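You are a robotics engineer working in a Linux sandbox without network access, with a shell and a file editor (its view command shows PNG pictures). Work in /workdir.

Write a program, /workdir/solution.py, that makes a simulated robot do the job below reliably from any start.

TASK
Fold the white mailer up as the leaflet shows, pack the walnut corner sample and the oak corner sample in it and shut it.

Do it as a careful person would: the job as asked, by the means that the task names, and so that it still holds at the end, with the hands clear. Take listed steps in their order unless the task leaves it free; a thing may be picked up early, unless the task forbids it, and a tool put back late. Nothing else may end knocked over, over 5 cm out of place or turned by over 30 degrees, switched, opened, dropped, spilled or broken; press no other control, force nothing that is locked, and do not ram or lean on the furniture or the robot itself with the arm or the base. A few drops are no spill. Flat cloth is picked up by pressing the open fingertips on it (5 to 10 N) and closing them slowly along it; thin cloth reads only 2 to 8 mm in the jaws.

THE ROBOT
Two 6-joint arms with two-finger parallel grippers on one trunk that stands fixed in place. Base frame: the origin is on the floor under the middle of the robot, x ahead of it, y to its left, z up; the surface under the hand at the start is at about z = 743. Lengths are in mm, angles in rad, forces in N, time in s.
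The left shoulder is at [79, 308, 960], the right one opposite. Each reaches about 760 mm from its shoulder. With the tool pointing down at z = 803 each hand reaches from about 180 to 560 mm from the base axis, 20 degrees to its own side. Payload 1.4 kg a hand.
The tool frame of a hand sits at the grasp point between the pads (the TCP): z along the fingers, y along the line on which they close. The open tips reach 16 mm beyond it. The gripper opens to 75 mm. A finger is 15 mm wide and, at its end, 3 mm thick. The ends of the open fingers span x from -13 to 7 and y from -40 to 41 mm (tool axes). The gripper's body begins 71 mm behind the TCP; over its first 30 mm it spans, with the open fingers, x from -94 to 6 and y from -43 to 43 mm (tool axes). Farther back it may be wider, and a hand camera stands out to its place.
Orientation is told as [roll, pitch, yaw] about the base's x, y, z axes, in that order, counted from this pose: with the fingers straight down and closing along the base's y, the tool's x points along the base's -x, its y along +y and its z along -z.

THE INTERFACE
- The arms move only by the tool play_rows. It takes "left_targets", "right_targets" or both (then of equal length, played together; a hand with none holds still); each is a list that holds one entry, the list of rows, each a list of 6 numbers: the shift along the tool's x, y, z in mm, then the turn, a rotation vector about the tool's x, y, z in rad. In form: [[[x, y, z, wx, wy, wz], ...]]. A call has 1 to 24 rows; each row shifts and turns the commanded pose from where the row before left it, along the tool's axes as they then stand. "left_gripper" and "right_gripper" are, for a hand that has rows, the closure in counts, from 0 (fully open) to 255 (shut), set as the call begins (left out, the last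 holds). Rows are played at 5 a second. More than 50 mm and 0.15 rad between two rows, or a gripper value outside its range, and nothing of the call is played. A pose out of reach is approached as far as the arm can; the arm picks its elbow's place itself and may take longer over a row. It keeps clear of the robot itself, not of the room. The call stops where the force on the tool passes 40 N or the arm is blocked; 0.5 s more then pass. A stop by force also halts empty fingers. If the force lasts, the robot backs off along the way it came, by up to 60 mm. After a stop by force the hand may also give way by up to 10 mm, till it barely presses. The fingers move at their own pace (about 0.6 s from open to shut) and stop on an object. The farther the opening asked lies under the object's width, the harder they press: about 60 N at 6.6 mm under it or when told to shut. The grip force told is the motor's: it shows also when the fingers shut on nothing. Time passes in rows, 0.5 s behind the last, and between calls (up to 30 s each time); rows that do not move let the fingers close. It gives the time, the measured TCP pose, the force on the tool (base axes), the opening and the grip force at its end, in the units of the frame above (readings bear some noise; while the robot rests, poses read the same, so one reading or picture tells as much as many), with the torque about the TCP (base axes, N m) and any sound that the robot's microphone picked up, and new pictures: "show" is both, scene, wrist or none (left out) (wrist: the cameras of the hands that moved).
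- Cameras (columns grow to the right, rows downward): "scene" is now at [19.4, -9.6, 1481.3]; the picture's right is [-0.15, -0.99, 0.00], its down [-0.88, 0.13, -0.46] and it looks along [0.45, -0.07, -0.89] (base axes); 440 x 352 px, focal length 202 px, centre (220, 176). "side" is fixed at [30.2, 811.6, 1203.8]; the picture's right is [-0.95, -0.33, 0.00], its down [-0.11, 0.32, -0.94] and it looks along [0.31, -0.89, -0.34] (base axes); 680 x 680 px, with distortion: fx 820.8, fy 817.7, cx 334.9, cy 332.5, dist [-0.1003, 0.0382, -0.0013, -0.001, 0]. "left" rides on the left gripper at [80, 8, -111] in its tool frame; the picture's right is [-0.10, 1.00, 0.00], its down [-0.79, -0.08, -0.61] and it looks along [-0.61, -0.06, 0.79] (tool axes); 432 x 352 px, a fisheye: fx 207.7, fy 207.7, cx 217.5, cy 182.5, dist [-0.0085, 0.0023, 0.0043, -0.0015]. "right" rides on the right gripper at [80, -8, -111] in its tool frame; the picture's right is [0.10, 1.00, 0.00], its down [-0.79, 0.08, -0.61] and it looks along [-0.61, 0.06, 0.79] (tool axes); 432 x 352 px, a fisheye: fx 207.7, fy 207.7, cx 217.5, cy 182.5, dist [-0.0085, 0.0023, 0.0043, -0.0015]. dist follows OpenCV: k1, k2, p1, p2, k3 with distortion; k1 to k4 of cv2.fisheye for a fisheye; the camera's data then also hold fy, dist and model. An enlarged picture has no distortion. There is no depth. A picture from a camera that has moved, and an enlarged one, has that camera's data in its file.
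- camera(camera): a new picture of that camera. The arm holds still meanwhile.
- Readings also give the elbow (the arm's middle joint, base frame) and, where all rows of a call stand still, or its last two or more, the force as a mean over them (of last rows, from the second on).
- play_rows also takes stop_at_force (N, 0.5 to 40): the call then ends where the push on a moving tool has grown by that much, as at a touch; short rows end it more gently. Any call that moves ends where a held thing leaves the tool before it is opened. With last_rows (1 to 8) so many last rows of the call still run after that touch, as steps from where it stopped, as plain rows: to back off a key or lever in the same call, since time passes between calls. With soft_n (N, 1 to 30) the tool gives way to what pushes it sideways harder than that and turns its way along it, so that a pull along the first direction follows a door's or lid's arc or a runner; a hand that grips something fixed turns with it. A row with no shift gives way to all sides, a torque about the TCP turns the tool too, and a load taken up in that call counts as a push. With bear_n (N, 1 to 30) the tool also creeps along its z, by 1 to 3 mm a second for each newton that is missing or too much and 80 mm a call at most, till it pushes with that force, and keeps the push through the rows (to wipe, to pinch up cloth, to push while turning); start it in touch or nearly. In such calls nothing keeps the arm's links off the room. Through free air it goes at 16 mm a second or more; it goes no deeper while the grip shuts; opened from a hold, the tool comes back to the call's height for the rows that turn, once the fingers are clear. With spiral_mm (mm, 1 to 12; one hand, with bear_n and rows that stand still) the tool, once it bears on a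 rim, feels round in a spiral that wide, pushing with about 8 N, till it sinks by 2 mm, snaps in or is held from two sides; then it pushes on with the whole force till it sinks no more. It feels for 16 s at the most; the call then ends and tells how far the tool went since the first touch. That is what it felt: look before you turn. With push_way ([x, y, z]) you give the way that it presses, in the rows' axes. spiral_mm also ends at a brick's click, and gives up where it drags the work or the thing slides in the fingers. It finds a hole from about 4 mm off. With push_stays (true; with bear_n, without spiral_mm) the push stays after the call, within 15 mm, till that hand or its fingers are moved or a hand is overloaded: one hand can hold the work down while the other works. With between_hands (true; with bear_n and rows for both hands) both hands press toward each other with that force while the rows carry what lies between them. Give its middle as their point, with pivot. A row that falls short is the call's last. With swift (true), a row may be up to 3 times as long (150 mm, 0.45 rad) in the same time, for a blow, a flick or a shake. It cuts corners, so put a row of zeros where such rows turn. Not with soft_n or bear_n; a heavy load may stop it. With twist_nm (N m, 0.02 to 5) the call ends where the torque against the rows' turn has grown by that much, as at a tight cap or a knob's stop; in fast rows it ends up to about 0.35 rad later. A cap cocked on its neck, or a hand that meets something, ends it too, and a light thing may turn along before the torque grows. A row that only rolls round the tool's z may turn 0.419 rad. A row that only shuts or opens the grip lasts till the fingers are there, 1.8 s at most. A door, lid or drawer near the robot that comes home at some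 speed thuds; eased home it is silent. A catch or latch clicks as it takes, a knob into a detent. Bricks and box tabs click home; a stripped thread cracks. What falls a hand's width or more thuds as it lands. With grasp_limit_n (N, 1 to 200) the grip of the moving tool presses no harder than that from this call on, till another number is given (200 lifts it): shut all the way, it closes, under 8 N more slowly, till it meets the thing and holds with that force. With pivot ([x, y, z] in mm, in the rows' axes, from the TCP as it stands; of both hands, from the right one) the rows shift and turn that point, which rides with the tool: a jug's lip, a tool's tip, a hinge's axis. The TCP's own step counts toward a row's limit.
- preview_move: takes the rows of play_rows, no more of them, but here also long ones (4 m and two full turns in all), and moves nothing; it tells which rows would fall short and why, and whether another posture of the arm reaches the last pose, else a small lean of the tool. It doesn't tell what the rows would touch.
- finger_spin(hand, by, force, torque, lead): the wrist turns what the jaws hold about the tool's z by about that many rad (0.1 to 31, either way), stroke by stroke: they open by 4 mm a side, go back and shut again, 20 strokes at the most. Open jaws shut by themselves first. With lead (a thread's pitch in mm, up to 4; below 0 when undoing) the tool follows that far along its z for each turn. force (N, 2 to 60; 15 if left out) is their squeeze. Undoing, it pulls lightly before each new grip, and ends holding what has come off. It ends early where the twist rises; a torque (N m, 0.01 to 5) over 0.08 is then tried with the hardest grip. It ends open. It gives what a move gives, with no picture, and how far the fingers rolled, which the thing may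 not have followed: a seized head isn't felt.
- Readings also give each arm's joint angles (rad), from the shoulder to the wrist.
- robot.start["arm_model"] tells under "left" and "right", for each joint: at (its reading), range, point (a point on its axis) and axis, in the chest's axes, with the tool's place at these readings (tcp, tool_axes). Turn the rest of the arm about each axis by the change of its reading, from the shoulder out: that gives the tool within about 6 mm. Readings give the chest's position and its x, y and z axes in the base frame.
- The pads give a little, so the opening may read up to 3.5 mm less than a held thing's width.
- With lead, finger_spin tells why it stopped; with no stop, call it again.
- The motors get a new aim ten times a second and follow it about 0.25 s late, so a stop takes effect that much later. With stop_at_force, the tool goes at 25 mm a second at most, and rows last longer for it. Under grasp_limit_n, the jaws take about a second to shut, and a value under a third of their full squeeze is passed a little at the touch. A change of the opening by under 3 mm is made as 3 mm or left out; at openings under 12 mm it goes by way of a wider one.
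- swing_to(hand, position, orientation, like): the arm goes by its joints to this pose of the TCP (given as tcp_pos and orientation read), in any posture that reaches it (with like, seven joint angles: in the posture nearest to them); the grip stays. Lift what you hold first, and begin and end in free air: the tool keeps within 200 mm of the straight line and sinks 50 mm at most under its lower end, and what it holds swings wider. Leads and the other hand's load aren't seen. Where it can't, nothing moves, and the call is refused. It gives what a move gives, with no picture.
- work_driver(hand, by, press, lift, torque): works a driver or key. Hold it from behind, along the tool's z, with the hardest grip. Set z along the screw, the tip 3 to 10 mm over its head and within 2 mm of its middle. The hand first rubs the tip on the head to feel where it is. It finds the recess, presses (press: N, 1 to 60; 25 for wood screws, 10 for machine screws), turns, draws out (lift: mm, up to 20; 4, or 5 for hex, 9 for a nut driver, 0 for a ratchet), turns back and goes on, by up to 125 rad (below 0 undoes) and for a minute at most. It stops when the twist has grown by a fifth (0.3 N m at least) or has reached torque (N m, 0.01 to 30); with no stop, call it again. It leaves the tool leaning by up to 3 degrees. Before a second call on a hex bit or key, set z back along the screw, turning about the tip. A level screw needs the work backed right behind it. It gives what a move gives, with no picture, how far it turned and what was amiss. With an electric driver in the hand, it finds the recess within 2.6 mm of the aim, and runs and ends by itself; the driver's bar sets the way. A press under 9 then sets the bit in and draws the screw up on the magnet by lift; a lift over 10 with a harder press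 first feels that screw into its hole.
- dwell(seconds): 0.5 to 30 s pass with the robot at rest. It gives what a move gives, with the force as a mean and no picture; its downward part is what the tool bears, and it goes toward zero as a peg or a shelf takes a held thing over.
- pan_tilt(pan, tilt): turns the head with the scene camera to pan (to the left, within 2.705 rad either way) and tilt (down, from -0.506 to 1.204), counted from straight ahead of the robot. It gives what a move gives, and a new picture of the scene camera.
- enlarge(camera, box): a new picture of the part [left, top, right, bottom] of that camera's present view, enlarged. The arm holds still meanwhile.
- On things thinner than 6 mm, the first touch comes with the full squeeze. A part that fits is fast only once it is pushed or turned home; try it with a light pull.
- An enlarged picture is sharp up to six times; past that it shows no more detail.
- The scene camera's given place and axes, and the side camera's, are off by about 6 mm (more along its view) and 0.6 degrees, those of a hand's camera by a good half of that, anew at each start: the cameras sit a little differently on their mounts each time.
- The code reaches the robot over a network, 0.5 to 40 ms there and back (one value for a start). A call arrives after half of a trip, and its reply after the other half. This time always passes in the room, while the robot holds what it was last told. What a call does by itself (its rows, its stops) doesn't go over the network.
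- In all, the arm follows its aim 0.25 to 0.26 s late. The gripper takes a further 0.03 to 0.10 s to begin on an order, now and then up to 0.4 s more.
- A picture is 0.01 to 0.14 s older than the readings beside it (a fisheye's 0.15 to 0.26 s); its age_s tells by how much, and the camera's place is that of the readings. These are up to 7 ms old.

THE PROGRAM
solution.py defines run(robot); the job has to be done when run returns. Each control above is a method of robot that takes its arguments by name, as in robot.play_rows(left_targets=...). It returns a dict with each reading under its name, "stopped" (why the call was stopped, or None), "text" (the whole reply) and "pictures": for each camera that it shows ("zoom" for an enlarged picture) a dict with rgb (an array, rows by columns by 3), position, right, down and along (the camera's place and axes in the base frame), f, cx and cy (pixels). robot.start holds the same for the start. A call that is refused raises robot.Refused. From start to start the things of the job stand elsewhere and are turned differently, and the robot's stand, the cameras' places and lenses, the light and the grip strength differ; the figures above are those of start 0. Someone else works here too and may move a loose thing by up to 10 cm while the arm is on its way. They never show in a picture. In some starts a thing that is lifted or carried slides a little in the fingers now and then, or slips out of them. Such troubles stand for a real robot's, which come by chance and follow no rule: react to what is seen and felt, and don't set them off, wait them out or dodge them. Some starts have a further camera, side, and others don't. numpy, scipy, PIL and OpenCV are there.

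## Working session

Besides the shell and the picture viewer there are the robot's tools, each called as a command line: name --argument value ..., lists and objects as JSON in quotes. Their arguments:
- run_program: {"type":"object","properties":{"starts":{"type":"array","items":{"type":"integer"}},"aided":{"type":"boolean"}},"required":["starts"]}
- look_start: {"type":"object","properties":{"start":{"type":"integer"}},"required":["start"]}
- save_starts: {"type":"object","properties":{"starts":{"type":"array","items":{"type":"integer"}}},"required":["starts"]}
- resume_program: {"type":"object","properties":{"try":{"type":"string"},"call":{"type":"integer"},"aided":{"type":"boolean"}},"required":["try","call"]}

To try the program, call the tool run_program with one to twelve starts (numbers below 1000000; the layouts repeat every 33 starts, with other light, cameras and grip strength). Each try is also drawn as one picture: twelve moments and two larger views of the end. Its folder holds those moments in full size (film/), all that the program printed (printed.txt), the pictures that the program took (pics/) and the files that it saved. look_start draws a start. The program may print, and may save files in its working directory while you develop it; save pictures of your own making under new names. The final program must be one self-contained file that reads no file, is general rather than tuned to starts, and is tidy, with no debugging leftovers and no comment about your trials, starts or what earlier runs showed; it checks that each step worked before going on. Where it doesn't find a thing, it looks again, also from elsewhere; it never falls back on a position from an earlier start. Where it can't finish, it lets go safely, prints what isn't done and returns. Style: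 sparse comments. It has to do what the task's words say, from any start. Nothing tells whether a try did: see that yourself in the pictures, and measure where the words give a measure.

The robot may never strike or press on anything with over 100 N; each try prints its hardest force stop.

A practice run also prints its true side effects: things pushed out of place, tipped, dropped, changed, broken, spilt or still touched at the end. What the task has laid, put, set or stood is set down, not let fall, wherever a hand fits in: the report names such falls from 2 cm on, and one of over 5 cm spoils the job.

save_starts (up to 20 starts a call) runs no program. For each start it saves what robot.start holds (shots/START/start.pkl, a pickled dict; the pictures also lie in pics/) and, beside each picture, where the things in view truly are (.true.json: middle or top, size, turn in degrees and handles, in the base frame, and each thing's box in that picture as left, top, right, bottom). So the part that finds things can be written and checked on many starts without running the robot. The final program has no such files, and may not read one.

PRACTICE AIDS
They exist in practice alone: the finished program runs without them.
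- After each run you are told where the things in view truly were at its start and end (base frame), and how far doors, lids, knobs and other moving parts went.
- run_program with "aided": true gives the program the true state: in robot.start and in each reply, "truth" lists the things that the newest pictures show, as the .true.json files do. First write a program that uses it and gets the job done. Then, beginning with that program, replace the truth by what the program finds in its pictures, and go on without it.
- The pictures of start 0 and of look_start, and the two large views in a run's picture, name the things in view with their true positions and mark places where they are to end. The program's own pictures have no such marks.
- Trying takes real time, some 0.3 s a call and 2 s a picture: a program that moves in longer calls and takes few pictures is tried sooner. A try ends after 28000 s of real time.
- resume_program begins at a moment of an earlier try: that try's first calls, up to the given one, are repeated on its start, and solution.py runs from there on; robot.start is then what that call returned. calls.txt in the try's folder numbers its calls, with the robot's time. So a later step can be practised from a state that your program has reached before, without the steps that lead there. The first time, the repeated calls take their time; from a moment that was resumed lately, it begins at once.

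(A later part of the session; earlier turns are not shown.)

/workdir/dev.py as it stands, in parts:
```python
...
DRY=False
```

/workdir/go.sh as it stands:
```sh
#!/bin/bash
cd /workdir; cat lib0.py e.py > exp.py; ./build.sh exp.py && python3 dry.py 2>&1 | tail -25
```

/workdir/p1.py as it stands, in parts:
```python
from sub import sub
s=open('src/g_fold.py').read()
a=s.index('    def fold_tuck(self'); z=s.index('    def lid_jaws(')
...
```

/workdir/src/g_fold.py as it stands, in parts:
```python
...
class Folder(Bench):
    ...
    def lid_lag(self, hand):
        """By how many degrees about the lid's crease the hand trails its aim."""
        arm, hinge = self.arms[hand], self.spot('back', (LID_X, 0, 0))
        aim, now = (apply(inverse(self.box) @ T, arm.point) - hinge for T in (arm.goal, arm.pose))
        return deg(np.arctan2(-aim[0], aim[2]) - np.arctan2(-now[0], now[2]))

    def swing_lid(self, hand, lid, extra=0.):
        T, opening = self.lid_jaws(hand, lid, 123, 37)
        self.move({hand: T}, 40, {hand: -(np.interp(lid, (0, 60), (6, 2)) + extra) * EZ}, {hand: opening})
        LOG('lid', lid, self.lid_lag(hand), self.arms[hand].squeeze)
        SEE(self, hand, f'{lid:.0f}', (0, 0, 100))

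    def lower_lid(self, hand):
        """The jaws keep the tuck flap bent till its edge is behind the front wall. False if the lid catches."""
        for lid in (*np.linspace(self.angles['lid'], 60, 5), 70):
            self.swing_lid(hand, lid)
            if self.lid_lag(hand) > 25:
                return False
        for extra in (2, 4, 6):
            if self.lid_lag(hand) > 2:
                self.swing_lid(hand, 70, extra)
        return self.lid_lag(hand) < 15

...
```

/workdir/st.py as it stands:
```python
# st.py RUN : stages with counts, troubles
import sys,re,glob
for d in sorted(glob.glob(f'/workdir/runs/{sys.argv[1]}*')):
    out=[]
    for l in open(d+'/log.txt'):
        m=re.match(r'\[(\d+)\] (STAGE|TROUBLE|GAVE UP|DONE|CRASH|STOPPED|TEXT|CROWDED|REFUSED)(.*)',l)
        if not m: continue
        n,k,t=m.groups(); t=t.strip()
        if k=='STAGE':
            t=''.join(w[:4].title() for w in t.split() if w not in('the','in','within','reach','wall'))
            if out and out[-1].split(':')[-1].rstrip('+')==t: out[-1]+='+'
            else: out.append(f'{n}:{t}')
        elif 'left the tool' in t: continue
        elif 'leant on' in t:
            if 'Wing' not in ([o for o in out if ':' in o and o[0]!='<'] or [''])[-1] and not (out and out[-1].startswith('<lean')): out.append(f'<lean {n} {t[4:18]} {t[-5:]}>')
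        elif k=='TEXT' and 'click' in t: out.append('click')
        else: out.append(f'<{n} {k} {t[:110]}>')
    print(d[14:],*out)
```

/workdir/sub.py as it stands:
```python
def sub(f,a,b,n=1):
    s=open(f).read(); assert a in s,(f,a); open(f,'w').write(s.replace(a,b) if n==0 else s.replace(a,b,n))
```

```bash
cd /workdir && ls runs/127_start19; cat runs/127_start19/log.txt | cut -c1-200; cat lib0.py | head -150
```

```text
calls.txt
ck_721.pkl
ck_728.pkl
ck_742.pkl
ck_781.pkl
ck_784.pkl
film
film.png
fit_0728.pkl
fit_0742.pkl
fit_0781.pkl
fit_0784.pkl
lags.pkl
log.txt
pics
printed.txt
solution.py
[721] box 0 -0 0 t0 lid nan tuck nan edge nan nan
[721] STAGE shut the lid
[728] look (0,0,-0) q86
[730] RELAXED right [ 4. -6. -1.] ['pinch_tuck', 'pinch', 'move', '<genexpr>']
[736] twist box 3 1 1 t0 lid 2 tuck 106 edge 68 194 | pads 37 174, 37 177, g 50.0
[739] twist box 4 1 2 t0 lid 8 tuck 99 edge 52 192 | pads 20 175, 21 173, g 49.9
[742] look (4,2,3) q82 Rwing=89
[743] alone box -1 -1 -1 t0 lid 8 tuck 99 edge 47 192 | pads 12 176, 13 173, g 50.3
[748] on box 0 -1 -1 t0 lid 8 tuck 99 edge 47 192 | pads -3 176, 49 175, g 0.7
[752] lid 8.24 -6.28 0.5
[753] 8 box -0 -6 -2 t0 lid 12 tuck 117 edge 35 189 | pads 42 166, 9 166, g 0.5
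[754] lid 21.18 -1.87 1.7
[755] 21 box 1 -5 -1 t0 lid 20 tuck 122 edge 19 185 | pads -5 154, 29 159, g 1.7
[756] lid 34.12 1.25 3.9
[757] 34 box 1 -5 -1 t0 lid 30 tuck 120 edge 0 175 | pads -21 141, 12 152, g 3.9
[758] lid 47.06 5.03 3.4
[759] 47 box 1 -5 -1 t0 lid 39 tuck 120 edge -18 163 | pads -2 141, -32 126, g 3.4
[760] lid 60.0 -5.07 2.8
[761] 60 box 1 -5 -1 t0 lid 62 tuck 115 edge -50 121 | pads -20 104, -53 85, g 2.8
[762] lid 70 -7.08 3.7
[763] 70 box 1 -5 -1 t0 lid 75 tuck 112 edge -60 94 | pads -28 85, -57 60, g 3.7
[765] 74 box 3 -6 -1 t0 lid 73 tuck 108 edge -58 99 | pads -27 89, -59 68, g 3.8
[767] 77 box 3 -6 -1 t0 lid 74 tuck 101 edge -58 97 | pads -27 87, -65 70, g 0.1
[769] 80 box 3 -6 -1 t0 lid 81 tuck 98 edge -60 81 | pads -28 76, -73 63, g 0.4
[771] 84 box 3 -6 -1 t0 lid 84 tuck 95 edge -62 73 | pads -28 69, -79 62, g 0.5
[773] 90 box 3 -6 -1 t0 lid 90 tuck 89 edge -62 59 | pads -28 60, -80 56, g 0.2
[775] home box 3 -6 -1 t0 lid 91 tuck 89 edge -62 59 | pads -30 59, -82 56, g 0.7
[781] look (2,-5,-0) q87 lid=87 Lwing=66 Rwing=72 !Lwing=90
[784] look (-1,2,0) q92 tuck=81 !Lwing=90 !Rwing=93 !lid=92 !tuck=88
[785] DONE
[785] FINAL left lid wing=90.5@37 right lid wing=93.2@37 lid=91.5@61 back wall=90.6@32 tuck flap=88.1@30 wal@11 oak@11
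import sys
L,R='left','right'
def tip(b,h): a=b.arms[h]; return apply(inverse(b.box)@a.pose,a.point),b.box[:3,:3].T@a.force
def TRACK(b):
    b.overview(); T=Spy.truth; m=T['white mailer']; n=m['n']; A,B=[vec(0,0)],[m['centre'][:2]]
    for k,t in T.items():
        if k in NAMES and t['n']>=n-1: b.angles[NAMES[k]]=t['now']
    F=panel_frames(np.eye(4),b.angles)
    for k,p in (('front wall',(-66.5,0)),('back wall',(66.5,0)),('left outer wall',(0,108.2)),('right outer wall',(0,-108.2)),('lid',(129.5,0)),('left wall top',(0,171.4)),('right wall top',(0,-171.4))):
        if k in T and T[k]['n']==n: A.append(apply(F[NAMES[k]],(*p,0))[:2]); B.append(T[k]['pivot'][:2])
    A,B=np.array(A),np.array(B)
    x=least_squares(lambda x:np.r_[(apply(flat_pose(x[0],x[1],0,x[2]),np.c_[A,0*A[:,0]])[:,:2]-B).ravel(),x[2]-m['yaw']-90],[*m['centre'][:2],m['yaw']+90]).x
    T=flat_pose(x[0],x[1],0,x[2])
    if not hasattr(b,'t0'): b.t0=b.box@inverse(T)
    b.box=b.t0@T
def why(b,h,T,op=0):
    B=b.arms[h].balls(T,op); j,m=b.arms[h].joints_for(T)
    return '%4.0f %4.0f %4.0f'%(200*m,min(99,(slab_distance(B[:,:3])-B[:,3]).min()),min(99,(B[:,2]-B[:,3]).min()-b.table))
def cloud(op):
    P=[]
    for l in np.arange(0,80,5.):
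        th=np.interp(l,(0,30,75),(2.3,7.5,28)); x0=np.interp(l,(0,55),(-7,-57))
        P+=[(x,s*(op/2+y),16-l,0 if l<38 else 1) for x in np.linspace(x0,6,2+int(l/10)) for y in (0,th) for s in (1,-1)]
    P+=[(x,y,z,2) for x in np.linspace(-94,6,12) for y in np.linspace(-43,43,10) for z in (-71,-86)]
    P+=[(-44+31*np.cos(a),31*np.sin(a),z,3) for a in np.arange(0,6.28,.3) for z in np.arange(-95,-200,-10)]
    P+=[(x,0,-115,4) for x in range(-10,80,6)]+[(87+x,y,-115+z,4) for x in (-14,0,14) for y in (-22,-11,0,11,22) for z in (-14,0,14)]
    P=np.array(P,float); return P[:,:3],P[:,3].astype(int)
def card_distance(F,name,pts):
    q=apply(inverse(F[name]),pts); O=PANELS[name][3]; a=O[:,:2]; d=np.roll(a,-1,0)-a
    t=np.clip(((q[:,None,:2]-a)*d).sum(2)/(d*d).sum(1),0,1); e=np.linalg.norm(q[:,None,:2]-a-t[...,None]*d,axis=2).min(1)
    return np.hypot(np.where(inside(O,q),0,e),q[:,2])-HALF
def touch(b,h,T,op=0,box=None,lim=8,**ang):
    F=panel_frames(b.box if box is None else box,{**b.angles,**{k.replace('_',' '):v for k,v in ang.items()}}); P,k=cloud(op); P=apply(T,P); out=[]
    B=b.arms[h].balls(T,op)[-7:]
    for n in PANELS:
        d=card_distance(F,n,P)
        out+=[f"{w}/{n}:{d[k==i].min():.0f}" for i,w in enumerate(('tip','fing','palm','neck','cam')) if d[k==i].min()<lim]
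        d=(card_distance(F,n,B[:,:3])-B[:,3]).min()
        if d<lim: out.append(f'arm/{n}:{d:.0f}')
    return ' '.join(out).replace('left ','L').replace('right ','R')
def start(robot,ck='006_start22/ck_cal.pkl'):
    b=RESUME(Spy(robot),Job,ck)
    if ck.startswith('006'):
        for a in b.arms.values(): a.way,a.friction=np.zeros(6),np.array([STICTION,STICTION])
    b.load=NO_LOAD; b.home=b.home if getattr(b,'home',None) is not None else b.box if b.angles.get('right inner') else None; k=getattr(b,'locked',{})
    if isinstance(k,dict): b.locked={h for h in k if k[h]}
    for a in b.arms.values():
        if len(a.errors)==18: a.errors=np.r_[a.errors,-UNDOING@a.errors[9:12],0]
    b.angles={**{k:0. for k in PANELS if k!="base"},**b.angles}
    return b
def LOOKED(b,pic,camera,unknown,pose,found,angles,q):
    short=lambda k:k.replace('left ','L').replace('right ','R').replace('front ear','fe').replace('back ear','be')
    fresh={NAMES[k]:t['now'] for k,t in Spy.truth.items() if k in NAMES and t['n']>=Spy.n-1}; m=Spy.truth.get('white mailer',{})
    pickle.dump(dict(pic={**pic,'rgb':np.uint8(np.clip(pic['rgb'],0,255))},camera=camera,unknown=unknown,prior=(pose,dict(b.angles)),found=(found,angles),fresh=fresh,locked=b.locked_creases(),stage=getattr(b,'stage','')),open(f'fit_{Spy.n:04d}.pkl','wb'))
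    D=inverse(pose)@found
    LOG('look',f"({D[0,3]:.0f},{D[1,3]:.0f},{heading_of(D):.0f}) q{100*q:.0f}",*([f"TILT{m['tilt']}"] if m.get('tilt',0)>1 else []),*[f'{short(k)}={v:.0f}' for k,v in angles.items() if abs(v-b.angles[k])>2.5],*[f'!{short(k)}={v:.0f}' for k,v in fresh.items() if abs(v-angles[k])>6])
_init,_solve=Fit.__init__,Fit.solve
def _spy_init(f,pic,camera,unknown,*a): f.args=(pic,camera,unknown); _init(f,pic,camera,unknown,*a)
def _spy_solve(f):
    r=_solve(f)
    if hasattr(Spy,'b'): LOOKED(Spy.b,*f.args,f.pose,*r)
    return r
Fit.__init__,Fit.solve=_spy_init,_spy_solve
_check=Bench.check_place
Bench.check_place=lambda b:DRY or _check(b)
_look=Bench.look
def _spy_look(b):
    Spy.b=b
    if not DRY: _look(b); CHECK(b,Spy.n)
Bench.look=_spy_look
_side=Bench.look_from_side
def _spy_side(b):
    Spy.b=b
    if not DRY: _side(b); CHECK(b,Spy.n)
Bench.look_from_side=_spy_side
VERBOSE=False
def SEE(b,h,label,at=(0,0,30)):
    if VERBOSE and not DRY: LOG(label,tip(b,h)[0],'to',apply(inverse(b.box)@b.arms[h].goal,b.arms[h].point),'op',b.arms[h].opening,' '.join(x for x in ANG(b,at).split() if '=' not in x or not ONLY or x.split('=')[0] in ONLY))
def HIT(b,h,T,op,label,lim=3,**ang):
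    if DRY:
        s=touch(b,h,T,op,lim=lim,**ang).replace(' ear','ear')
        s=' '.join(x for x in s.split() if not x.startswith('tip') or int(x.split(':')[1])<-1)
        if s: print('   hit',label,s)
def clear(b,h,T,op,states,skip=('base',),tipl=0):
    P,k=cloud(op); P=apply(T,P[P[:,2]<=16-tipl]); B=b.arms[h].balls(T,op)[-7:]; best=(99,'')
    for st in states:
        F=panel_frames(b.box,{**b.angles,**st})
        for n in PANELS:
            if n not in skip: best=min(best,(min(card_distance(F,n,P).min(),(card_distance(F,n,B[:,:3])-B[:,3]).min()),n))
    return best
ONLY=[]
def ZOOM(b,h,p,r,label):
    if DRY: return
    from PIL import Image, ImageDraw
    pic=b.hand_view(h); u,v=to_pixels(pic,apply(inverse(b.arms[h].camera)@b.box,p)); u=np.clip(u,r,432-r); v=np.clip(v,.8*r,352-.8*r)
    q=b.robot.enlarge(camera=h,box=[int(u-r),int(v-.8*r),int(u+r),int(v+.8*r)])['pictures']['zoom']
    im=Image.fromarray(q['rgb']).resize((480,384),Image.LANCZOS); ImageDraw.Draw(im).text((3,3),f'{Spy.n} {label}',fill=(255,255,0),font_size=16,stroke_width=1,stroke_fill=(0,0,0))
    im.save(f'snap_{Spy.n:04d}.jpg',quality=88)
def cam_pose(b,h,target,Rm,dist):
    a=b.arms[h]; M=nudge(a.mount,a.errors[12:18]); return b.at(target,Rm,M[:3,3]+dist*M[:3,2])
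def RECT(b,h,p,half,label):
    if DRY: return
    from PIL import Image, ImageDraw
    pic=b.hand_view(h); V=inverse(b.arms[h].camera)@b.box; u,v=to_pixels(pic,apply(V,p)); r=max(36,1.3*half*207/apply(V,p)[2]); v=min(v,352-.8*r)
    q=b.robot.enlarge(camera=h,box=[int(u-r),int(v-.8*r),int(u+r),int(v+.8*r)])['pictures']['zoom']
    k=240/half; J,I=np.meshgrid(np.arange(480)-240,np.arange(384)-192); P=np.stack([p[0]+J/k,p[1]-I/k,p[2]+0*I],-1)
    uv=to_pixels(q,apply(inverse(camera_frame(q))@camera_frame(pic)@V,P.reshape(-1,3))).reshape(384,480,2).astype('f')
    im=Image.fromarray(cv2.remap(q['rgb'],uv,None,cv2.INTER_CUBIC)); d=ImageDraw.Draw(im)
    for y in range(int(p[1]-half),int(p[1]+half)):
        i=192-(y-p[1])*k; d.line((0,i,20 if y%2 else 40,i),fill=(255,0,0))
        if y%2==0: d.text((42,i-6),str(y),fill=(255,0,0))
    im.save(f'snap_{Spy.n:04d}.jpg',quality=92)
def SIDES(b,h,t):
    if DRY or not VERBOSE: return
    s=ANG(b,(0,100*SIDE[h],50)); Z=b.box[:3,:3].T@b.arms[h].pose[:3,2]
    LOG(t,b.arms[h].force.round(),b.where(h),'lean %.0f'%deg(np.arctan2(-SIDE[h]*Z[1],-Z[2])),b.arms[h].opening,*[Spy.truth.get(h+' '+k,{}).get('now') for k in('outer wall','wall top','inner wall')],s[:14])
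LAGS=[]
_send=Hands.send
def _spy_send(b,poses,*a,**k):
    r=_send(b,poses,*a,**k)
    if not DRY:
        st=[f.name for f in traceback.extract_stack()[-5:-1]]
        for h in poses: A=b.arms[h]; LAGS.append((Spy.n,h,st,A.aim.copy(),A.way.copy(),A.lag.copy(),A.push.copy(),A.lead.copy(),A.joints.copy(),A.force.copy(),A.opening))
        pickle.dump(LAGS,open('lags.pkl','wb'))
    return r
Hands.send=_spy_send
def STAGE(b,what): b.stage=what; LOG('STAGE',what); DRY or CHECK(b,Spy.n)
def RELAXED(b,h,T,P):
    w=deg(turn_vector((inverse(T)@P)[:3,:3]))
    if np.linalg.norm(w)>6 and getattr(RELAXED,'n',0)<Spy.n-5: RELAXED.n=Spy.n; LOG('RELAXED',h,w.round(),[f.name for f in traceback.extract_stack()[-6:-2]])
def full(robot,steps='set_up look fold_up fill shut',ck=None):
    b=start(robot,ck) if ck else Job(Spy(robot))
    try:
        for f in steps.split(): getattr(b,f)()
        LOG('DONE')
    except Trouble as e: LOG('GAVE UP',e)
    except Exception: LOG('CRASH',traceback.format_exc()[-900:])
    FINAL(b)
def FINAL(b):
    if DRY or not Spy.truth: return
    T=Spy.truth; z=T['white mailer']['centre'][2]
    LOG('FINAL',*[f"{k}={T[k].get('now')}@{T[k]['centre'][2]-z:.0f}" for k in T if k in NAMES and NAMES[k] in('lid','tuck','left wing','right wing','back')],*[f"{k[:3]}@{T[k]['centre'][2]-z:.0f}" for k in T if 'sample' in k])
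def again(robot,steps):
    full(robot,steps,find_ck(robot))
def find_ck(robot):
    import glob
    for d in sorted(glob.glob('/workdir/runs/*'))[::-1]:
        try: calls=[l.split() for l in open(d+'/calls.txt')]
        except OSError: continue
        for c in calls[::-1]:
```

resume_program --try "122_start19" --call 762 --aided true

```text
start 19: the program ran to its end; ended at 1807 s after 316 calls; force stops 0; side effects: none; picture: runs/128_start19/film.png
truly, at the start (base frame, mm): white mailer middle [346.0, 83.0, 746.0], turned -81.0 degrees; walnut corner sample middle [447.0, 436.0, 754.0], turned 119.0 degrees; white mailer inside top [350.0, 84.0, 747.0], turned -81.0 degrees; oak corner sample middle [484.0, -266.0, 754.0], turned -152.0 degrees; white mailer left inner wall middle [313.0, 290.0, 746.0], turned to -0.0 degrees (shut 90.0, open 0.0); white mailer left wall top middle [318.0, 256.0, 746.0], turned to -0.0 degrees (shut 90.0, open 0.0); white mailer left outer wall middle [324.0, 221.0, 746.0], turned to 0.0 degrees (shut 90.0, open 0.0); white mailer left back ear middle [420.0, 232.0, 746.0], turned to 0.0 degrees (shut 90.0, open 0.0); white mailer right front ear middle [272.0, -65.0, 746.0], turned to -0.0 degrees (shut 90.0, open 0.0); white mailer left front ear middle [229.0, 201.0, 746.0], turned to -0.0 degrees (shut 90.0, open 0.0); white mailer left lid wing middle [521.0, 233.0, 746.0], turned to 0.0 degrees (shut 90.0, open 0.0); white mailer right wall top middle [374.0, -90.0, 746.0], turned to -0.0 degrees (shut 90.0, open 0.0); white mailer right outer wall middle [369.0, -55.0, 746.0], turned to 0.0 degrees (shut 90.0, open 0.0); white mailer right inner wall middle [380.0, -123.0, 746.0],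 turned to -0.0 degrees (shut 90.0, open 0.0); white mailer back wall middle [443.0, 99.0, 746.0], turned to 0.0 degrees (shut 90.0, open 0.0); white mailer front wall middle [250.0, 67.0, 746.0], turned to 0.0 degrees (shut 90.0, open 0.0)
truly, at the end (base frame, mm): white mailer middle [413.0, 71.0, 746.0], turned -82.0 degrees; walnut corner sample middle [407.0, 43.0, 757.0], turned 97.0 degrees; white mailer inside top [417.0, 72.0, 747.0], turned -82.0 degrees; oak corner sample middle [410.0, 85.0, 757.0], turned -83.0 degrees; shirt mount middle [249.0, 733.0, 743.0], turned -83.0 degrees; white mailer left wall top middle [399.0, 175.0, 809.0], turned to 92.4 degrees (shut 90.0, open 0.0); white mailer left outer wall middle [398.0, 179.0, 778.0], turned to 89.6 degrees (shut 90.0, open 0.0); white mailer left lid wing middle [400.0, 168.0, 783.0], turned to 89.2 degrees (shut 90.0, open 0.0); white mailer right wall top middle [427.0, -33.0, 809.0], turned to 91.4 degrees (shut 90.0, open 0.0); white mailer right outer wall middle [428.0, -36.0, 778.0], turned to 89.6 degrees (shut 90.0, open 0.0); white mailer right inner wall middle [427.0, -29.0, 778.0], turned to 87.9 degrees (shut 90.0, open 0.0); white mailer right lid wing middle [426.0, -24.0, 783.0], turned to 93.2 degrees (shut 90.0, open 0.0)
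truly, parts that move: white mailer left inner wall turns from 90 (shut) to 0 (open) degrees: -0 at the start, -0 to 86.9 on the way, 86.9 at the end; white mailer left wall top turns from 90 (shut) to 0 (open) degrees: -0 at the start, -0 to 92.5 on the way, 92.4 at the end; white mailer left outer wall turns from 90 (shut) to 0 (open) degrees: 0 at the start, 0 to 90.4 on the way, 89.6 at the end; white mailer left back ear turns from 90 (shut) to 0 (open) degrees: 0 at the start, 0 to 0 on the way, 0 at the end; white mailer right front ear turns from 90 (shut) to 0 (open) degrees: -0 at the start, -0 to 89.6 on the way, 89.6 at the end; white mailer left front ear turns from 90 (shut) to 0 (open) degrees: -0 at the start, -0 to -0 on the way, -0 at the end; white mailer left lid wing turns from 90 (shut) to 0 (open) degrees: 0 at the start, 0 to 91.6 on the way, 89.2 at the end; white mailer right wall top turns from 90 (shut) to 0 (open) degrees: -0 at the start, -0 to 91.7 on the way, 91.4 at the end
```

```bash
cd /workdir && cat runs/128_start19/log.txt | cut -c1-160; cat src/h_carry.py
```

```text
[763] box -0 0 0 t0 lid 54 tuck 42 edge -41 137
[763] STAGE shut the lid
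[770] look (0,-0,0) q92 tuck=36 !Lwing=92
[770] RELAXED right [ 6. 10. -1.] ['pinch_tuck', 'pinch', 'reach', 'travel']
[777] twist box -8 -9 -4 t10 lid -40 tuck 63 edge 151 176 | pads 130 214, 135 215, g 49.8
[777] RELAXED right [ 7. -9. -3.] ['open_lid', 'lead_tuck', 'move', '<genexpr>']
[779] twist box -8 -11 -4 t6 lid -4 tuck 49 edge 70 203 | pads 43 228, 45 230, g 50.0
[786] look (-7,-11,-4) q66 Lwing=93
[786] RELAXED left [  7. -15.   0.] ['look_at_lid', '_spy_side', 'look_from_side', 'travel']
[789] look (0,0,0) q91 lid=-4 tuck=49
[789] STAGE shut the lid
[789] BACK [18.3  0.5] -12.98
[806] look (-3,5,-0) q84 Lwing=89
[809] look (-1,3,0) q94
[815] look (0,0,-0) q88
[822] twist box 1 1 1 t0 lid 2 tuck 105 edge 66 193 | pads 35 175, 35 177, g 50.0
[825] twist box 3 -0 3 t1 lid 11 tuck 97 edge 48 192 | pads 19 173, 19 175, g 49.8
[828] look (6,1,3) q83 lid=10 Rwing=97
[829] alone box -1 -1 0 t1 lid 12 tuck 96 edge 40 192 | pads 8 175, 9 173, g 49.5
[835] on box -0 -1 0 t1 lid 14 tuck 95 edge 37 191 | pads -10 175, 42 172, g 1.8
[839] lid 10.46 -18.48 1.8
[840] 10 box 5 -13 1 t0 lid 32 tuck 105 edge 3 173 | pads -15 153, 19 150, g 1.8
[841] lid 22.85 -13.94 0.8
[842] 23 box 5 -13 1 t0 lid 40 tuck 92 edge -11 163 | pads -31 145, 3 147, g 0.8
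[843] lid 35.23 -11.47 0.9
[844] 35 box 5 -13 1 t0 lid 49 tuck 87 edge -27 149 | pads -12 135, -45 128, g 0.9
[845] lid 47.62 -8.9 0.7
[846] 48 box 7 -14 0 t0 lid 58 tuck 84 edge -38 131 | pads -21 120, -55 107, g 0.7
[847] lid 60.0 -11.35 0.5
[848] 60 box 8 -14 0 t0 lid 73 tuck 77 edge -50 101 | pads -32 94, -64 76, g 0.5
[849] lid 70 -9.79 0.0
[850] 70 box 12 -13 0 t0 lid 80 tuck 73 edge -51 83 | pads -36 79, -64 56, g 0.0
[852] 74 box 17 -14 -1 t0 lid 78 tuck 66 edge -46 87 | pads -30 85, -61 65, g 0.9
[854] 77 box 17 -14 -1 t0 lid 78 tuck 62 edge -46 87 | pads -28 84, -67 67, g 1.1
[856] 80 box 17 -14 -1 t0 lid 83 tuck 62 edge -48 77 | pads -31 74, -76 62, g 0.5
[858] 84 box 17 -14 -1 t0 lid 85 tuck 59 edge -48 71 | pads -30 70, -81 63, g 0.2
[860] 90 box 17 -14 -1 t0 lid 87 tuck 49 edge -48 67 | pads -30 65, -82 63, g 0.1
[862] home box 17 -14 -1 t0 lid 87 tuck 48 edge -48 67 | pads -32 65, -84 63, g 0.0
[868] look (17,-15,-1) q87 Lwing=66 !Lwing=90
[871] look (-1,1,-0) q93 lid=54 tuck=48 !Lwing=90
[871] STAGE shut the lid
[881] look (2,0,-1) q87 lid=51 tuck=44 Lwing=85
[888] twist box -0 -1 0 t3 lid -36 tuck 52 edge 146 172 | pads 134 207, 137 208, g 50.0
[890] twist box -3 -2 -1 t1 lid -1 tuck 40 edge 68 195 | pads 43 219, 45 221, g 49.9
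[897] look (-1,-3,-1) q85 tuck=50 Lwing=89
[900] look (0,2,0) q94
[900] STAGE shut the lid
[907] look (-0,0,-0) q90
[913] twist box -0 1 1 t0 lid 0 tuck 105 edge 67 193 | pads 32 173, 32 175, g 49.7
[916] twist box 3 0 2 t0 lid 9 tuck 98 edge 50 191 | pads 15 173, 16 171, g 49.5
[919] look (3,1,2) q85 Rwing=91
[920] alone box -1 -0 0 t0 lid 10 tuck 98 edge 46 191 | pads 10 173, 11 171, g 49.8
[925] on box -1 -0 0 t0 lid 10 tuck 98 edge 45 191 | pads -2 175, 49 173, g 1.2
[929] lid 8.33 -12.82 2.9
[930] 8 box 3 -8 1 t0 lid 23 tuck 115 edge 20 183 | pads -1 159, 31 157, g 2.9
[931] lid 21.25 -12.52 2.7
[932] 21 box 3 -7 0 t0 lid 35 tuck 113 edge -6 169 | pads -21 143, 11 146, g 2.7
[933] lid 34.17 -10.5 2.4
[934] 34 box 3 -7 0 t0 lid 45 tuck 105 edge -25 153 | pads -39 128, -6 136, g 2.4
[935] lid 47.08 -9.56 0.3
[936] 47 box 3 -7 0 t0 lid 57 tuck 95 edge -41 133 | pads -20 120, -55 106, g 0.3
[937] lid 60.0 -10.39 0.3
[938] 60 box 5 -7 0 t0 lid 71 tuck 88 edge -53 103 | pads -32 96, -64 78, g 0.3
[939] lid 70 -10.85 0.4
[940] 70 box 10 -7 0 t0 lid 81 tuck 79 edge -55 81 | pads -37 77, -65 54, g 0.4
[942] 74 box 14 -7 -1 t0 lid 79 tuck 70 edge -50 85 | pads -31 81, -62 61, g 0.6
[944] 77 box 14 -7 -1 t0 lid 82 tuck 65 edge -50 79 | pads -32 77, -70 61, g 0.3
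[946] 80 box 14 -7 -1 t0 lid 84 tuck 65 edge -50 74 | pads -30 72, -76 59, g 0.9
[948] 84 box 14 -7 -1 t0 lid 85 tuck 62 edge -50 71 | pads -28 69, -80 62, g 0.5
[950] 90 box 14 -7 -1 t0 lid 86 tuck 53 edge -50 69 | pads -29 66, -81 63, g 0.1
[952] home box 14 -7 -1 t0 lid 87 tuck 49 edge -50 67 | pads -31 65, -82 63, g 0.0
[958] look (14,-7,-1) q88 lid=87 Lwing=67 Rwing=72 !Lwing=90 !Rwing=94
[961] look (-1,2,-0) q94 lid=55 tuck=50 !Lwing=90 !Rwing=94
[961] STAGE shut the lid
[970] look (1,-0,-1) q87 tuck=35 Lwing=80 Rwing=79 !Lwing=89 !tuck=52 !Rwing=94
[979] twist box -1 0 1 t2 lid -36 tuck 52 edge 148 169 | pads 134 212, 137 213, g 50.1
[981] twist box -1 0 -0 t1 lid -1 tuck 42 edge 69 194 | pads 41 222, 43 223, g 49.7
[988] look (-0,-1,-0) q86 tuck=52 Lwing=89 Rwing=95
[991] look (0,2,0) q93
[991] STAGE shut the lid
[991] BACK [ 40.  -16.8] 0.03
[992] RELAXED left [ 3. -6.  0.] ['withdraw', 'withdraw', 'move', '<genexpr>']
[1009] look (8,-1,1) q85
[1012] look (-1,2,0) q93
[1020] look (-0,0,-0) q87
[1027] twist box 1 1 2 t0 lid 1 tuck 106 edge 67 194 | pads 34 174, 34 176, g 49.9
[1030] twist box 3 1 3 t0 lid 9 tuck 99 edge 50 192 | pads 18 174, 19 172, g 49.8
[1033] look (4,1,2) q83 Rwing=90
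[1034] alone box -1 -0 0 t0 lid 10 tuck 98 edge 46 192 | pads 11 174, 12 172, g 49.9
[1040] on box -0 -0 0 t0 lid 11 tuck 98 edge 44 192 | pads -2 175, 49 173, g 0.4
[1044] STOPPED stopped in row 3 (left hand): the held thing left the tool; the comman [-0.4, 0.6, 0.6] [0.3, -0.5, 0.2]
[1045] lid 8.34 -13.85 1.7
[1046] 8 box 5 -15 -1 t0 lid 26 tuck 124 edge 16 181 | pads 1 153, 32 151, g 1.7
[1047] lid 21.25 -12.85 3.5
[1048] 21 box 4 -14 -1 t0 lid 36 tuck 120 edge -7 167 | pads -18 138, 15 142, g 3.5
[1049] lid 34.17 -10.88 3.2
[1050] 34 box 4 -14 -1 t0 lid 46 tuck 114 edge -24 153 | pads -1 131, -34 123, g 3.2
[1051] lid 47.08 -8.35 2.0
[1052] 47 box 5 -13 -1 t0 lid 55 tuck 110 edge -38 135 | pads -12 118, -46 104, g 2.0
[1053] lid 60.0 -10.6 2.5
[1054] 60 box 5 -13 -1 t0 lid 70 tuck 103 edge -54 105 | pads -24 94, -55 75, g 2.5
[1055] lid 70 -5.9 0.0
[1056] 70 box 8 -15 -1 t0 lid 78 tuck 104 edge -53 91 | pads -24 87, -52 61, g 0.0
[1058] 74 box 8 -15 -1 t0 lid 78 tuck 98 edge -53 89 | pads -26 82, -56 62, g 0.6
[1060] 77 box 8 -15 -1 t0 lid 80 tuck 97 edge -55 83 | pads -25 79, -63 62, g 0.1
[1062] 80 box 8 -15 -1 t0 lid 85 tuck 94 edge -56 73 | pads -26 71, -72 58, g 0.4
[1064] 84 box 8 -15 -1 t0 lid 88 tuck 91 edge -56 65 | pads -27 65, -78 58, g 0.1
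[1066] 90 box 8 -15 -1 t0 lid 91 tuck 88 edge -56 59 | pads -27 58, -79 55, g 0.1
[1068] home box 8 -15 -1 t0 lid 91 tuck 88 edge -56 59 | pads -28 58, -80 55, g 0.1
[1074] look (8,-15,-1) q90 lid=87 Lwing=67 Rwing=72 !Lwing=89 !Rwing=93
[1077] look (-1,3,-0) q94 tuck=80 !Lwing=89 !tuck=88 !Rwing=93
[1078] DONE
[1078] FINAL left lid wing=89.2@37 tuck flap=88.1@30 lid=91.5@61 back wall=90.5@32 right lid wing=93.2@37 wal@11 oak@11
# Around the mailer: where the hands pass low over the board, and where they need room above it.
LOW_ZONES = (rectangle((-115, -380), (110, 380)), rectangle((150, 0), (280, 305)))
HIGH_ZONE = np.array([(-130, 0, 0), (-130, -460, 0), (55, -460, 0), (103, -400, 0), (118, -365, 0), (118, 0, 0)])
FAR_LEFT = np.array([(265, 365, 0), (225, 410, 0)])
MIDDLE = vec(70, 0, 0)
CORNERS = np.concatenate([panel[3] for panel in PANELS.values()])


def shoulder_distance(hand, place):
    return np.linalg.norm(place[..., :2] - (60, 300 * SIDE[hand]), axis=-1)


def pointing_down(hand, place):
    """Tool axes in which the hand reaches a place easily."""
    heading = deg(np.arctan2(place[1] - 300 * SIDE[hand], place[0] - 60))
    roll = np.interp(place[0], (230, 310), (1, 0)) * (np.copysign(90, heading) - heading)
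    return tool_axes(heading + roll, np.interp(shoulder_distance(hand, place), (420, 640), (0, 38)), heading + 180)


def grasp(heading, lean, along=9., skew=0.):
    """A tool pose in a sample's frame, with the jaws across one of its two legs."""
    R = tool_axes(heading + skew, lean, heading + skew + 180)
    place = vec(along, -27.5, 0) if heading % 180 == 0 else vec(-27.5, along, 0)
    return frame(R, place + 6 * np.sin(rad(lean)) * EZ - R @ TIP)


def slot(heading):
    """A sample's place in the tray; the one that is turned half round from it completes a frame."""
    return flat_pose(2, 19.5 if heading % 360 >= 180 else -19.5, HALF, heading)


class Carrier(Folder):
    """Carries the samples and slides the flat blank."""

    def ease(self, hand, T, things=None):
        """How well the hand can stand at T and come down to it."""
        ease = min(25, *(200 * self.arms[hand].joints_for(shifted(T, z * EZ))[1] - 6 for z in (0, 50)))
        if ease < 0:
            return ease
        ease = min(ease, *self.clearance(hand, T, 62)[1:] + (0, 10))
        return ease if things is None else ease - np.sqrt(self.crowding(hand, [shifted(T, 4 * EZ)], 60, things))

    def things_beside(self, index):
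        pose = self.samples.pop(index)
        things = cKDTree(self.obstacles())
        self.samples.insert(index, pose)
        return things

    def grasps(self, index):
        """The ways to take a sample: ease, hand, the grasp to close with and the grasp that results."""
        pose, things, ways = self.samples[index], self.things_beside(index), []
        for hand, heading, lean, along, skew in itertools.product(SIDE, range(0, 360, 90), (5, 30, 45), (9, 27), (0, 18, -18, 34, -34)):
            ease = self.ease(hand, pose @ grasp(heading, lean, along, skew), things)
            if ease > -12:
                ways.append((ease - lean / 10 - along / 3 - abs(skew) / 2, hand, grasp(heading, lean, along, skew), grasp(heading, lean, along)))
        return sorted(ways, key=lambda way: -way[0])

    def pick(self, hand, index, G):
        """Returns False if the sample no longer lies where it was seen."""
        arm, expected = self.arms[hand], self.samples[index]
        arm.point = TIP
        self.reach(hand, shifted(expected @ G, 50 * EZ), 110, 62, 4)
        pose = self.lying_near(self.hand_view(hand), arm.camera, expected, 30)
        if pose is None or apart(pose, expected) > 25:
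            return False
        del self.samples[index]
        self.move({hand: [shifted(pose @ G, 28 * EZ), shifted(pose @ G, 2 * EZ)]}, 50)
        self.move({}, pushes={hand: -4 * EZ})
        self.grip(hand, 0, 200)
        LOG('picked', arm.opening, apply(inverse(pose) @ arm.pose, TIP), apart(pose, expected))
        self.check_hold(hand)
        self.load, self.taken = apply(inverse(G), SAMPLE_TOP - 10 * EZ), (hand, pose @ G)
        self.move({}, pushes={hand: NO_PUSH})
        return True

    def check_hold(self, hand):
        if not 11 < self.arms[hand].opening < 28:
            raise Trouble('the sample is not in the jaws')

    def set_down(self, hand, T):
        self.settle(hand, within=2)
        self.check_hold(hand)
        self.move({hand: T}, 30)
        self.move({}, pushes={hand: -3 * EZ})
        self.load = NO_LOAD
        self.open(hand, 38)
        self.move({hand: shifted(T, 35 * EZ)}, 40, {hand: NO_PUSH})

    def withdraw(self):
        """A sample that is still in the jaws first goes back to where it was taken."""
        for _ in range(2):
            if len(self.load):
                with suppress(Trouble):
                    hand, T = self.taken
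                    self.check_hold(hand)
                    self.travel(hand, shifted(T, 10 * EZ), self.table + 100, speed=150)
                    self.set_down(hand, T)
        super().withdraw()

    def topple(self, index):
        """Tips a sample that stands on its edge over to the roomier side."""
        pose, things, options = self.samples[index], self.things_beside(index), []
        for hand, side in itertools.product(SIDE, (-1, 1)):
            R = pointing_down(hand, pose[:3, 3])
            path = [frame(R, apply(pose, (-27, 16, 9 + side * depth)) - R @ TIP) for depth in (-32, 28)]
            landing = apply(pose, [(40, -30, 9 + 35 * side), (-40, -30, 9 + 90 * side), (-15, -30, 9 + 90 * side)])
            room = min(15, things.query(landing)[0].min(), -self.plan.read(self.off_board, landing).max())
            options.append((min(self.ease(hand, T, things) for T in path) + room - 2 * side, hand, path))
        _, hand, path = max(options, key=lambda option: option[0])
        LOG('topple', hand, _, path[0][:3, 3], path[1][:3, 3])
        self.arms[hand].point = TIP
        self.reach(hand, path[0], 115, 0, 3)
        self.move({hand: path[1]}, 25)
        self.move({hand: shifted(path[1], 50 * EZ)}, 80)
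        self.rest(hand)

    def shift_sample(self, index, goals):
        """Lays a sample at one of the first goals that a hand can bring it to; False if there is none."""
        pose, things, options = self.samples[index], self.things_beside(index), []
        for first, hand, closing, held in self.grasps(index)[:8]:
            within_reach = (goal for goal in goals if shoulder_distance(hand, goal[:3, 3]) < 590 and self.ease(hand, goal @ held) > 15)
            for rank, goal in enumerate(itertools.islice(within_reach, 0, 120, 4)):
                second, turning = self.ease(hand, goal @ held, things), abs(heading_of(inverse(pose) @ goal))
                if second > 0:
                    options.append((first + second - rank / 5 - turning / 30, hand, closing, held, goal))
        if not options:
            return False
        _, hand, closing, held, goal = max(options, key=lambda option: option[0])
        goal = shifted(goal, (self.ground(goal) - goal[2, 3]) * EZ)
        LOG('shift', hand, pose[:2, 3], goal[:2, 3], _)
        if self.pick(hand, index, closing):
            self.travel(hand, shifted(goal @ held, 10 * EZ), self.table + (100 if self.angles['front'] > 20 else 42), speed=150)
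            self.set_down(hand, goal @ held)
            self.samples.insert(index, goal)
        self.lift_off(hand)
        self.rest(hand)
        return True

    def free_places(self, index, kept_clear):
        """Poses for a sample on the board and outside the mask, the near and roomy ones first."""
        plan, other = self.plan, self.plan.filled([apply(self.samples[1 - index], SAMPLE_OUTLINE)])
        room = np.min([plan.distance(kept_clear) - 8, -self.off_board - 3, self.off_stand - 35, plan.distance(other) - 30], 0)
        spots, places = plan.places[::3, ::3][room[::3, ::3] > 0], []
        for heading in range(0, 360, 30):
            least = plan.read(room, spots[:, None] + apply(flat_pose(0, 0, 0, heading), SAMPLE_TOP)[:, :2]).min(1)
            cost = np.linalg.norm(spots - self.samples[index][:2, 3], axis=1) - 4 * np.minimum(least, 20)
            places += [(c, flat_pose(*spot, self.table, heading)) for c, spot in zip(cost[least > 0], spots[least > 0])]
        return [pose for _, pose in sorted(places, key=lambda place: place[0])]

    def in_the_way(self, kept_clear):
        distance = self.plan.distance(kept_clear)
        return [i for i, pose in enumerate(self.samples) if self.plan.read(distance, apply(pose, SAMPLE_OUTLINE)).min() < -5]

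    def park(self, kept_clear):
        index = min(self.in_the_way(kept_clear), key=lambda i: self.samples[i][1, 3])
        if self.shift_sample(index, self.free_places(index, kept_clear)):
            return
        middle = vec(410, 0.3 * self.box[1, 3], self.table)
        if np.linalg.norm(self.samples[index][:3, 3] - middle) > 40:
            moved = self.shift_sample(index, [flat_pose(*middle, heading) for heading in range(0, 360, 8)])
        else:
            nook = self.plan.distance(self.plan.filled([apply(self.samples[1 - index], SAMPLE_OUTLINE)])) < 0
            moved = self.shift_sample(1 - index, self.free_places(1 - index, kept_clear | nook)[::-1])
        if not moved:
            raise Trouble('there is no place for a sample')

    def in_tray(self, pose):
        corners = apply(inverse(self.box) @ pose, SAMPLE_OUTLINE)
        return corners[:, 0].min() > -55 and corners[:, 0].max() < 68 and np.abs(corners[:, 1]).max() < 90

    def in_slot(self, pose):
        return self.in_tray(pose) and any(apart(pose, self.box @ slot(heading)) < 45 for heading in self.slots_filled)

    def pack(self):
        """Lays one sample into the tray, or first puts it where it can be taken the right way."""
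        outside = [i for i in (0, 1) if not self.in_slot(self.samples[i])]
        fallen_in = [i for i in outside if self.in_tray(self.samples[i])]

        def best_hand(index, heading):
            return max((self.ease(hand, self.samples[index] @ grasp(-heading, 30)), hand) for hand in SIDE)

        def merit(index, heading):
            if len(outside) == 2:
                return min(best_hand(index, heading)[0], 8) + 0.1 * max(-20, best_hand(1 - index, heading + 180)[0])
            other = apply(inverse(self.box) @ self.samples[1 - index], SAMPLE_TOP)
            return min(20, cKDTree(other).query(apply(slot(heading), SAMPLE_TOP))[0].min())

        index, heading = max(itertools.product(fallen_in or outside, range(0, 360, 90)), key=lambda choice: merit(*choice))
        (ease, hand), G = best_hand(index, heading), grasp(-heading, 30)
        LOG('pack', index, heading, hand, ease)
        if ease < 3 or fallen_in:
            goals = self.free_places(index, self.plan.filled([apply(self.box, rectangle((-150, -200), (150, 200)))]))[::3]
            if not self.shift_sample(index, [T for T in goals[:300] if self.ease('left' if T[1, 3] > 0 else 'right', T @ G) > 20]):
                raise Trouble('a sample is out of reach')
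        elif self.pick(hand, index, G):
            T = self.box @ slot(heading) @ G
            inward = self.way((-8, -0.9 * slot(heading)[1, 3], 0))
            self.travel(hand, shifted(T, inward + 88 * EZ), self.table + 100, speed=150, check=self.check_place)
            self.settle(hand, within=3)
            self.check_hold(hand)
            self.move({hand: [shifted(T, inward + 45 * EZ), shifted(T, 30 * EZ)]}, 50)
            self.set_down(hand, T)
            self.samples.insert(index, self.box @ slot(heading))
            self.slots_filled.append(heading)
            self.move({hand: [shifted(T, inward + 50 * EZ), shifted(T, inward + 90 * EZ)]}, 80)
        self.rest(hand)

    def awkwardness(self, pose):
        """How ill a place of the blank suits the arms, the board and what stands on it."""
        (x, y), plan = pose[:2, 3], self.plan
        heading = heading_of(pose) - 3 - 0.05 * y
        borne = apply(pose, [(-75, 110, 0), (-75, -110, 0), (-25, 262, 0), (-25, -262, 0), (-110, 55, 0),
                             (300, 80, 0), (300, -80, 0)])
        overhang = max(0, *plan.read(self.off_board, borne))
        crowded = max(0, 18 - plan.read(self.off_stand, apply(pose, RIM)).min(), -self.off_stand[plan.filled([apply(pose, HIGH_ZONE)]) > 0].min())
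        beyond = max(0, 15 - plan.read(self.off_fence, apply(pose, FAR_LEFT)).min())
        ills = vec(x - 388, max(0, 355 - x), y, heading, overhang, crowded, beyond)
        return np.sum((ills / (25, 7, 70, 3.5, 6, 5, 10)) ** 2)

    def work_place(self):
        def pose(x):
            return flat_pose(x[0], x[1], self.box[2, 3], x[2])
        steps = np.array([(20., 0, 0), (0, 40, 2), (0, 0, 3)])
        return min((pose(climb(lambda x: -self.awkwardness(pose(x)), (380, y, 3), steps)) for y in (-60, 30, 120)), key=self.awkwardness)

    def route(self, goal):
        """Poses of the blank on its way to the goal, clear of the stand."""
        routes = []
        for aside in itertools.product((0, -30, -60), (0, 40, 80, 120)):
            pivot = apply(goal, MIDDLE) + vec(*aside, 0)
            turning = [shifted(T, pivot - apply(T, MIDDLE)) for T in (self.box, goal)]
            for stations in ([self.box, goal], [self.box, *turning, goal]):
                poses = [blend(A, B, t, MIDDLE) for A, B in zip(stations, stations[1:]) for t in
                         np.linspace(0, 1, 2 + int(np.abs(apply(A, CORNERS) - apply(B, CORNERS)).max() / 15))[1:]]
                near = max(0, 12 - min(self.plan.read(self.off_stand, apply(T, RIM)).min() for T in poses))
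                routes.append((len(poses) + 5 * near, [self.box] + poses))
        return min(routes, key=lambda route: route[0])[1]

    def peg(self, hand, pose, corner, off=0.):
        """The shut fingers in one of the blank's four hollow corners."""
        R = pointing_down(hand, apply(pose, corner * (72, 176, 0)))
        size = np.abs((pose[:3, :3].T @ R)[:, :2]) @ (7.5, 2.5)
        return frame(R, apply(pose, corner * (vec(64, 168.5, 0) + size + off) - HALF * EZ) + 6 * np.hypot(*R[:2, 2]) * EZ - R @ TIP)

    def slide(self, route):
        """Two fingers in opposite corners take the blank along as far as they reach."""
        clockwise, options = heading_of(inverse(route[0]) @ route[-1]) < 0, []
        for x, y in itertools.product((1, -1), repeat=2):
            corners, count = {'left': vec(x, y, 0), 'right': vec(-x, -y, 0)}, 0
            for pose in route:
                pegs = {hand: self.peg(hand, pose, corners[hand]) for hand in SIDE}
                if (min(self.room(hand, T, 0) for hand, T in pegs.items()) < -12 or
                        gap(*(self.arms[hand].balls(T, 0) for hand, T in pegs.items())) < 35):
                    break
                count += 1
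            options.append((count * (1 + 0.5 * ((x * y < 0) == clockwise)), count, corners))
        _, count, corners = max(options, key=lambda option: option[0])
        LOG('slide', count, len(route), corners['left'])
        if count < 2:
            raise Trouble('the mailer is out of reach')

        def pegs(pose, off=0., up=0.):
            return {hand: shifted(self.peg(hand, pose, corners[hand], off), up * EZ) for hand in SIDE}

        for hand, T in pegs(route[0], 13, 14).items():
            self.arms[hand].point = TIP
            self.reach(hand, T, 70, 0, 2.5)
        self.move(pegs(route[0], 13), 25)
        stations = [pegs(route[0], 13)] + [pegs(pose) for pose in route[:count]]
        paths = {hand: [station[hand] for station in stations] for hand in SIDE}
        pushes = {hand: [2.5 * unit(apply(B, TIP) - apply(A, TIP) + 1e-3) - 4 * EZ for A, B in zip(path, path[1:])]
                  for hand, path in paths.items()}
        self.move({}, pushes={hand: pushes[hand][0] for hand in SIDE})
        self.move({hand: path[1:] for hand, path in paths.items()}, 45, pushes)
        for _ in range(3):
            LOG('slid', *[apply(self.arms[h].pose, TIP) - apply(self.arms[h].goal, TIP) for h in SIDE])
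            self.move({}, pushes={hand: arm.push + (apply(arm.goal, TIP) - apply(arm.pose, TIP)) * (0.1, 0.1, 0) + EZ / 2
                                  for hand, arm in self.arms.items()})
        self.box = route[count - 1]
        self.move(pegs(self.box, 6, 2), 30, dict.fromkeys(SIDE, NO_PUSH))
        self.move(pegs(self.box, 8, 50), 80)
        self.rest()

    def drag(self, goal):
        """Brings the half-made mailer to the goal by its upright front wall."""
        def path(hand, flip, side):
            R = across(-EX, 90 - self.angles['front'], side, flip)
            G = frame(R, self.spot('front', (-110, 45 * SIDE[hand], 0)) - R @ TIP)
            return hand, [blend(self.box, goal, t, MIDDLE) @ G for t in np.linspace(0, 1, 5)]

        hand, poses = max((path(*way) for way in itertools.product(SIDE, (1, -1), (15, 0, 30))),
                          key=lambda option: min(20, *(self.room(option[0], T, 36) for T in option[1])))
        self.arms[hand].point = TIP
        self.reach(hand, backed(poses[0], 40), 110, 36, 3)
        self.move({hand: poses[0]}, 50)
        self.settle(hand, within=2)
        self.grip(hand, 0, 12)
        self.move({hand: poses[1:]}, 50, {hand: [-2 * EZ] * 4})
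        self.box = goal
        self.move({}, pushes={hand: NO_PUSH}, openings={hand: 36}, grasp_limit_n=200)
        self.move({hand: backed(poses[-1], 45)}, 60)
        self.rest(hand)
```

```bash
cd /workdir && python3 - <<'E'
from sub import sub
sub('src/g_fold.py','''        for lid in (*np.linspace(self.angles['lid'], 60, 5), 70):
            self.swing_lid(hand, lid)
            if self.lid_lag(hand) > 25:
                return False
''','''        for lid in (0, 18, 33, 47, 60, 70):
            self.swing_lid(hand, lid)
            if self.lid_lag(hand) > 25 or 30 < lid < 65 and self.arms[hand].squeeze < 1.1 and not DRY:
                return False
''')
sub('src/g_fold.py','False if the lid catches.','False if it catches or slips out.')
sub('e_lid.py',"CK={","CK={'128_start19':900,")
E
cp e_lid.py e.py; ./go.sh; python3 st.py 122 | grep -A12 -E "start2[37]" | cut -c1-220 | head -50
```

```text
CMD slab 21 left ['run:2511', 'full:2469', 'fold_up:2217', 'until:2014', 'attempt:1999', 'lock_left:2174', 'roll_side:1521']
TIGHT ['close_lid:2251', 'pinch_tuck:1613', 'pinch:1439'] left relax [-2. -4.  1.] gap 261 [ 68.  73. 223.]
dry ok
122_start23 55:PutSampAsid <74 TEXT left hand out of reach, approached as far as the arm can: row 1 (row 1: the arm can't take that pose from this> 82:PutSampAsid 108:SlidMail++ <163 TROUBLE the mailer is out of reach ['
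122_start25 55:PutSampAsid <66 TROUBLE a move was cut short ['<lambda>:2048', 'park:1827', 'shift_sample:1803', 'travel:934', 'move:874', '_spy_send:> 73:PutSampAsid+ 127:SlidMail+ 226:LoosRighSide 244:LoosLeftSide 262:L
122_start27 55:PutSampAsid+ <73 TROUBLE a place is out of the right hand's reach ['<lambda>:2048', 'park:1827', 'shift_sample:1802', 'pick:1738', 'mov> 79:PutSampAsid <84 TROUBLE a place is out of the right hand's reach 
```

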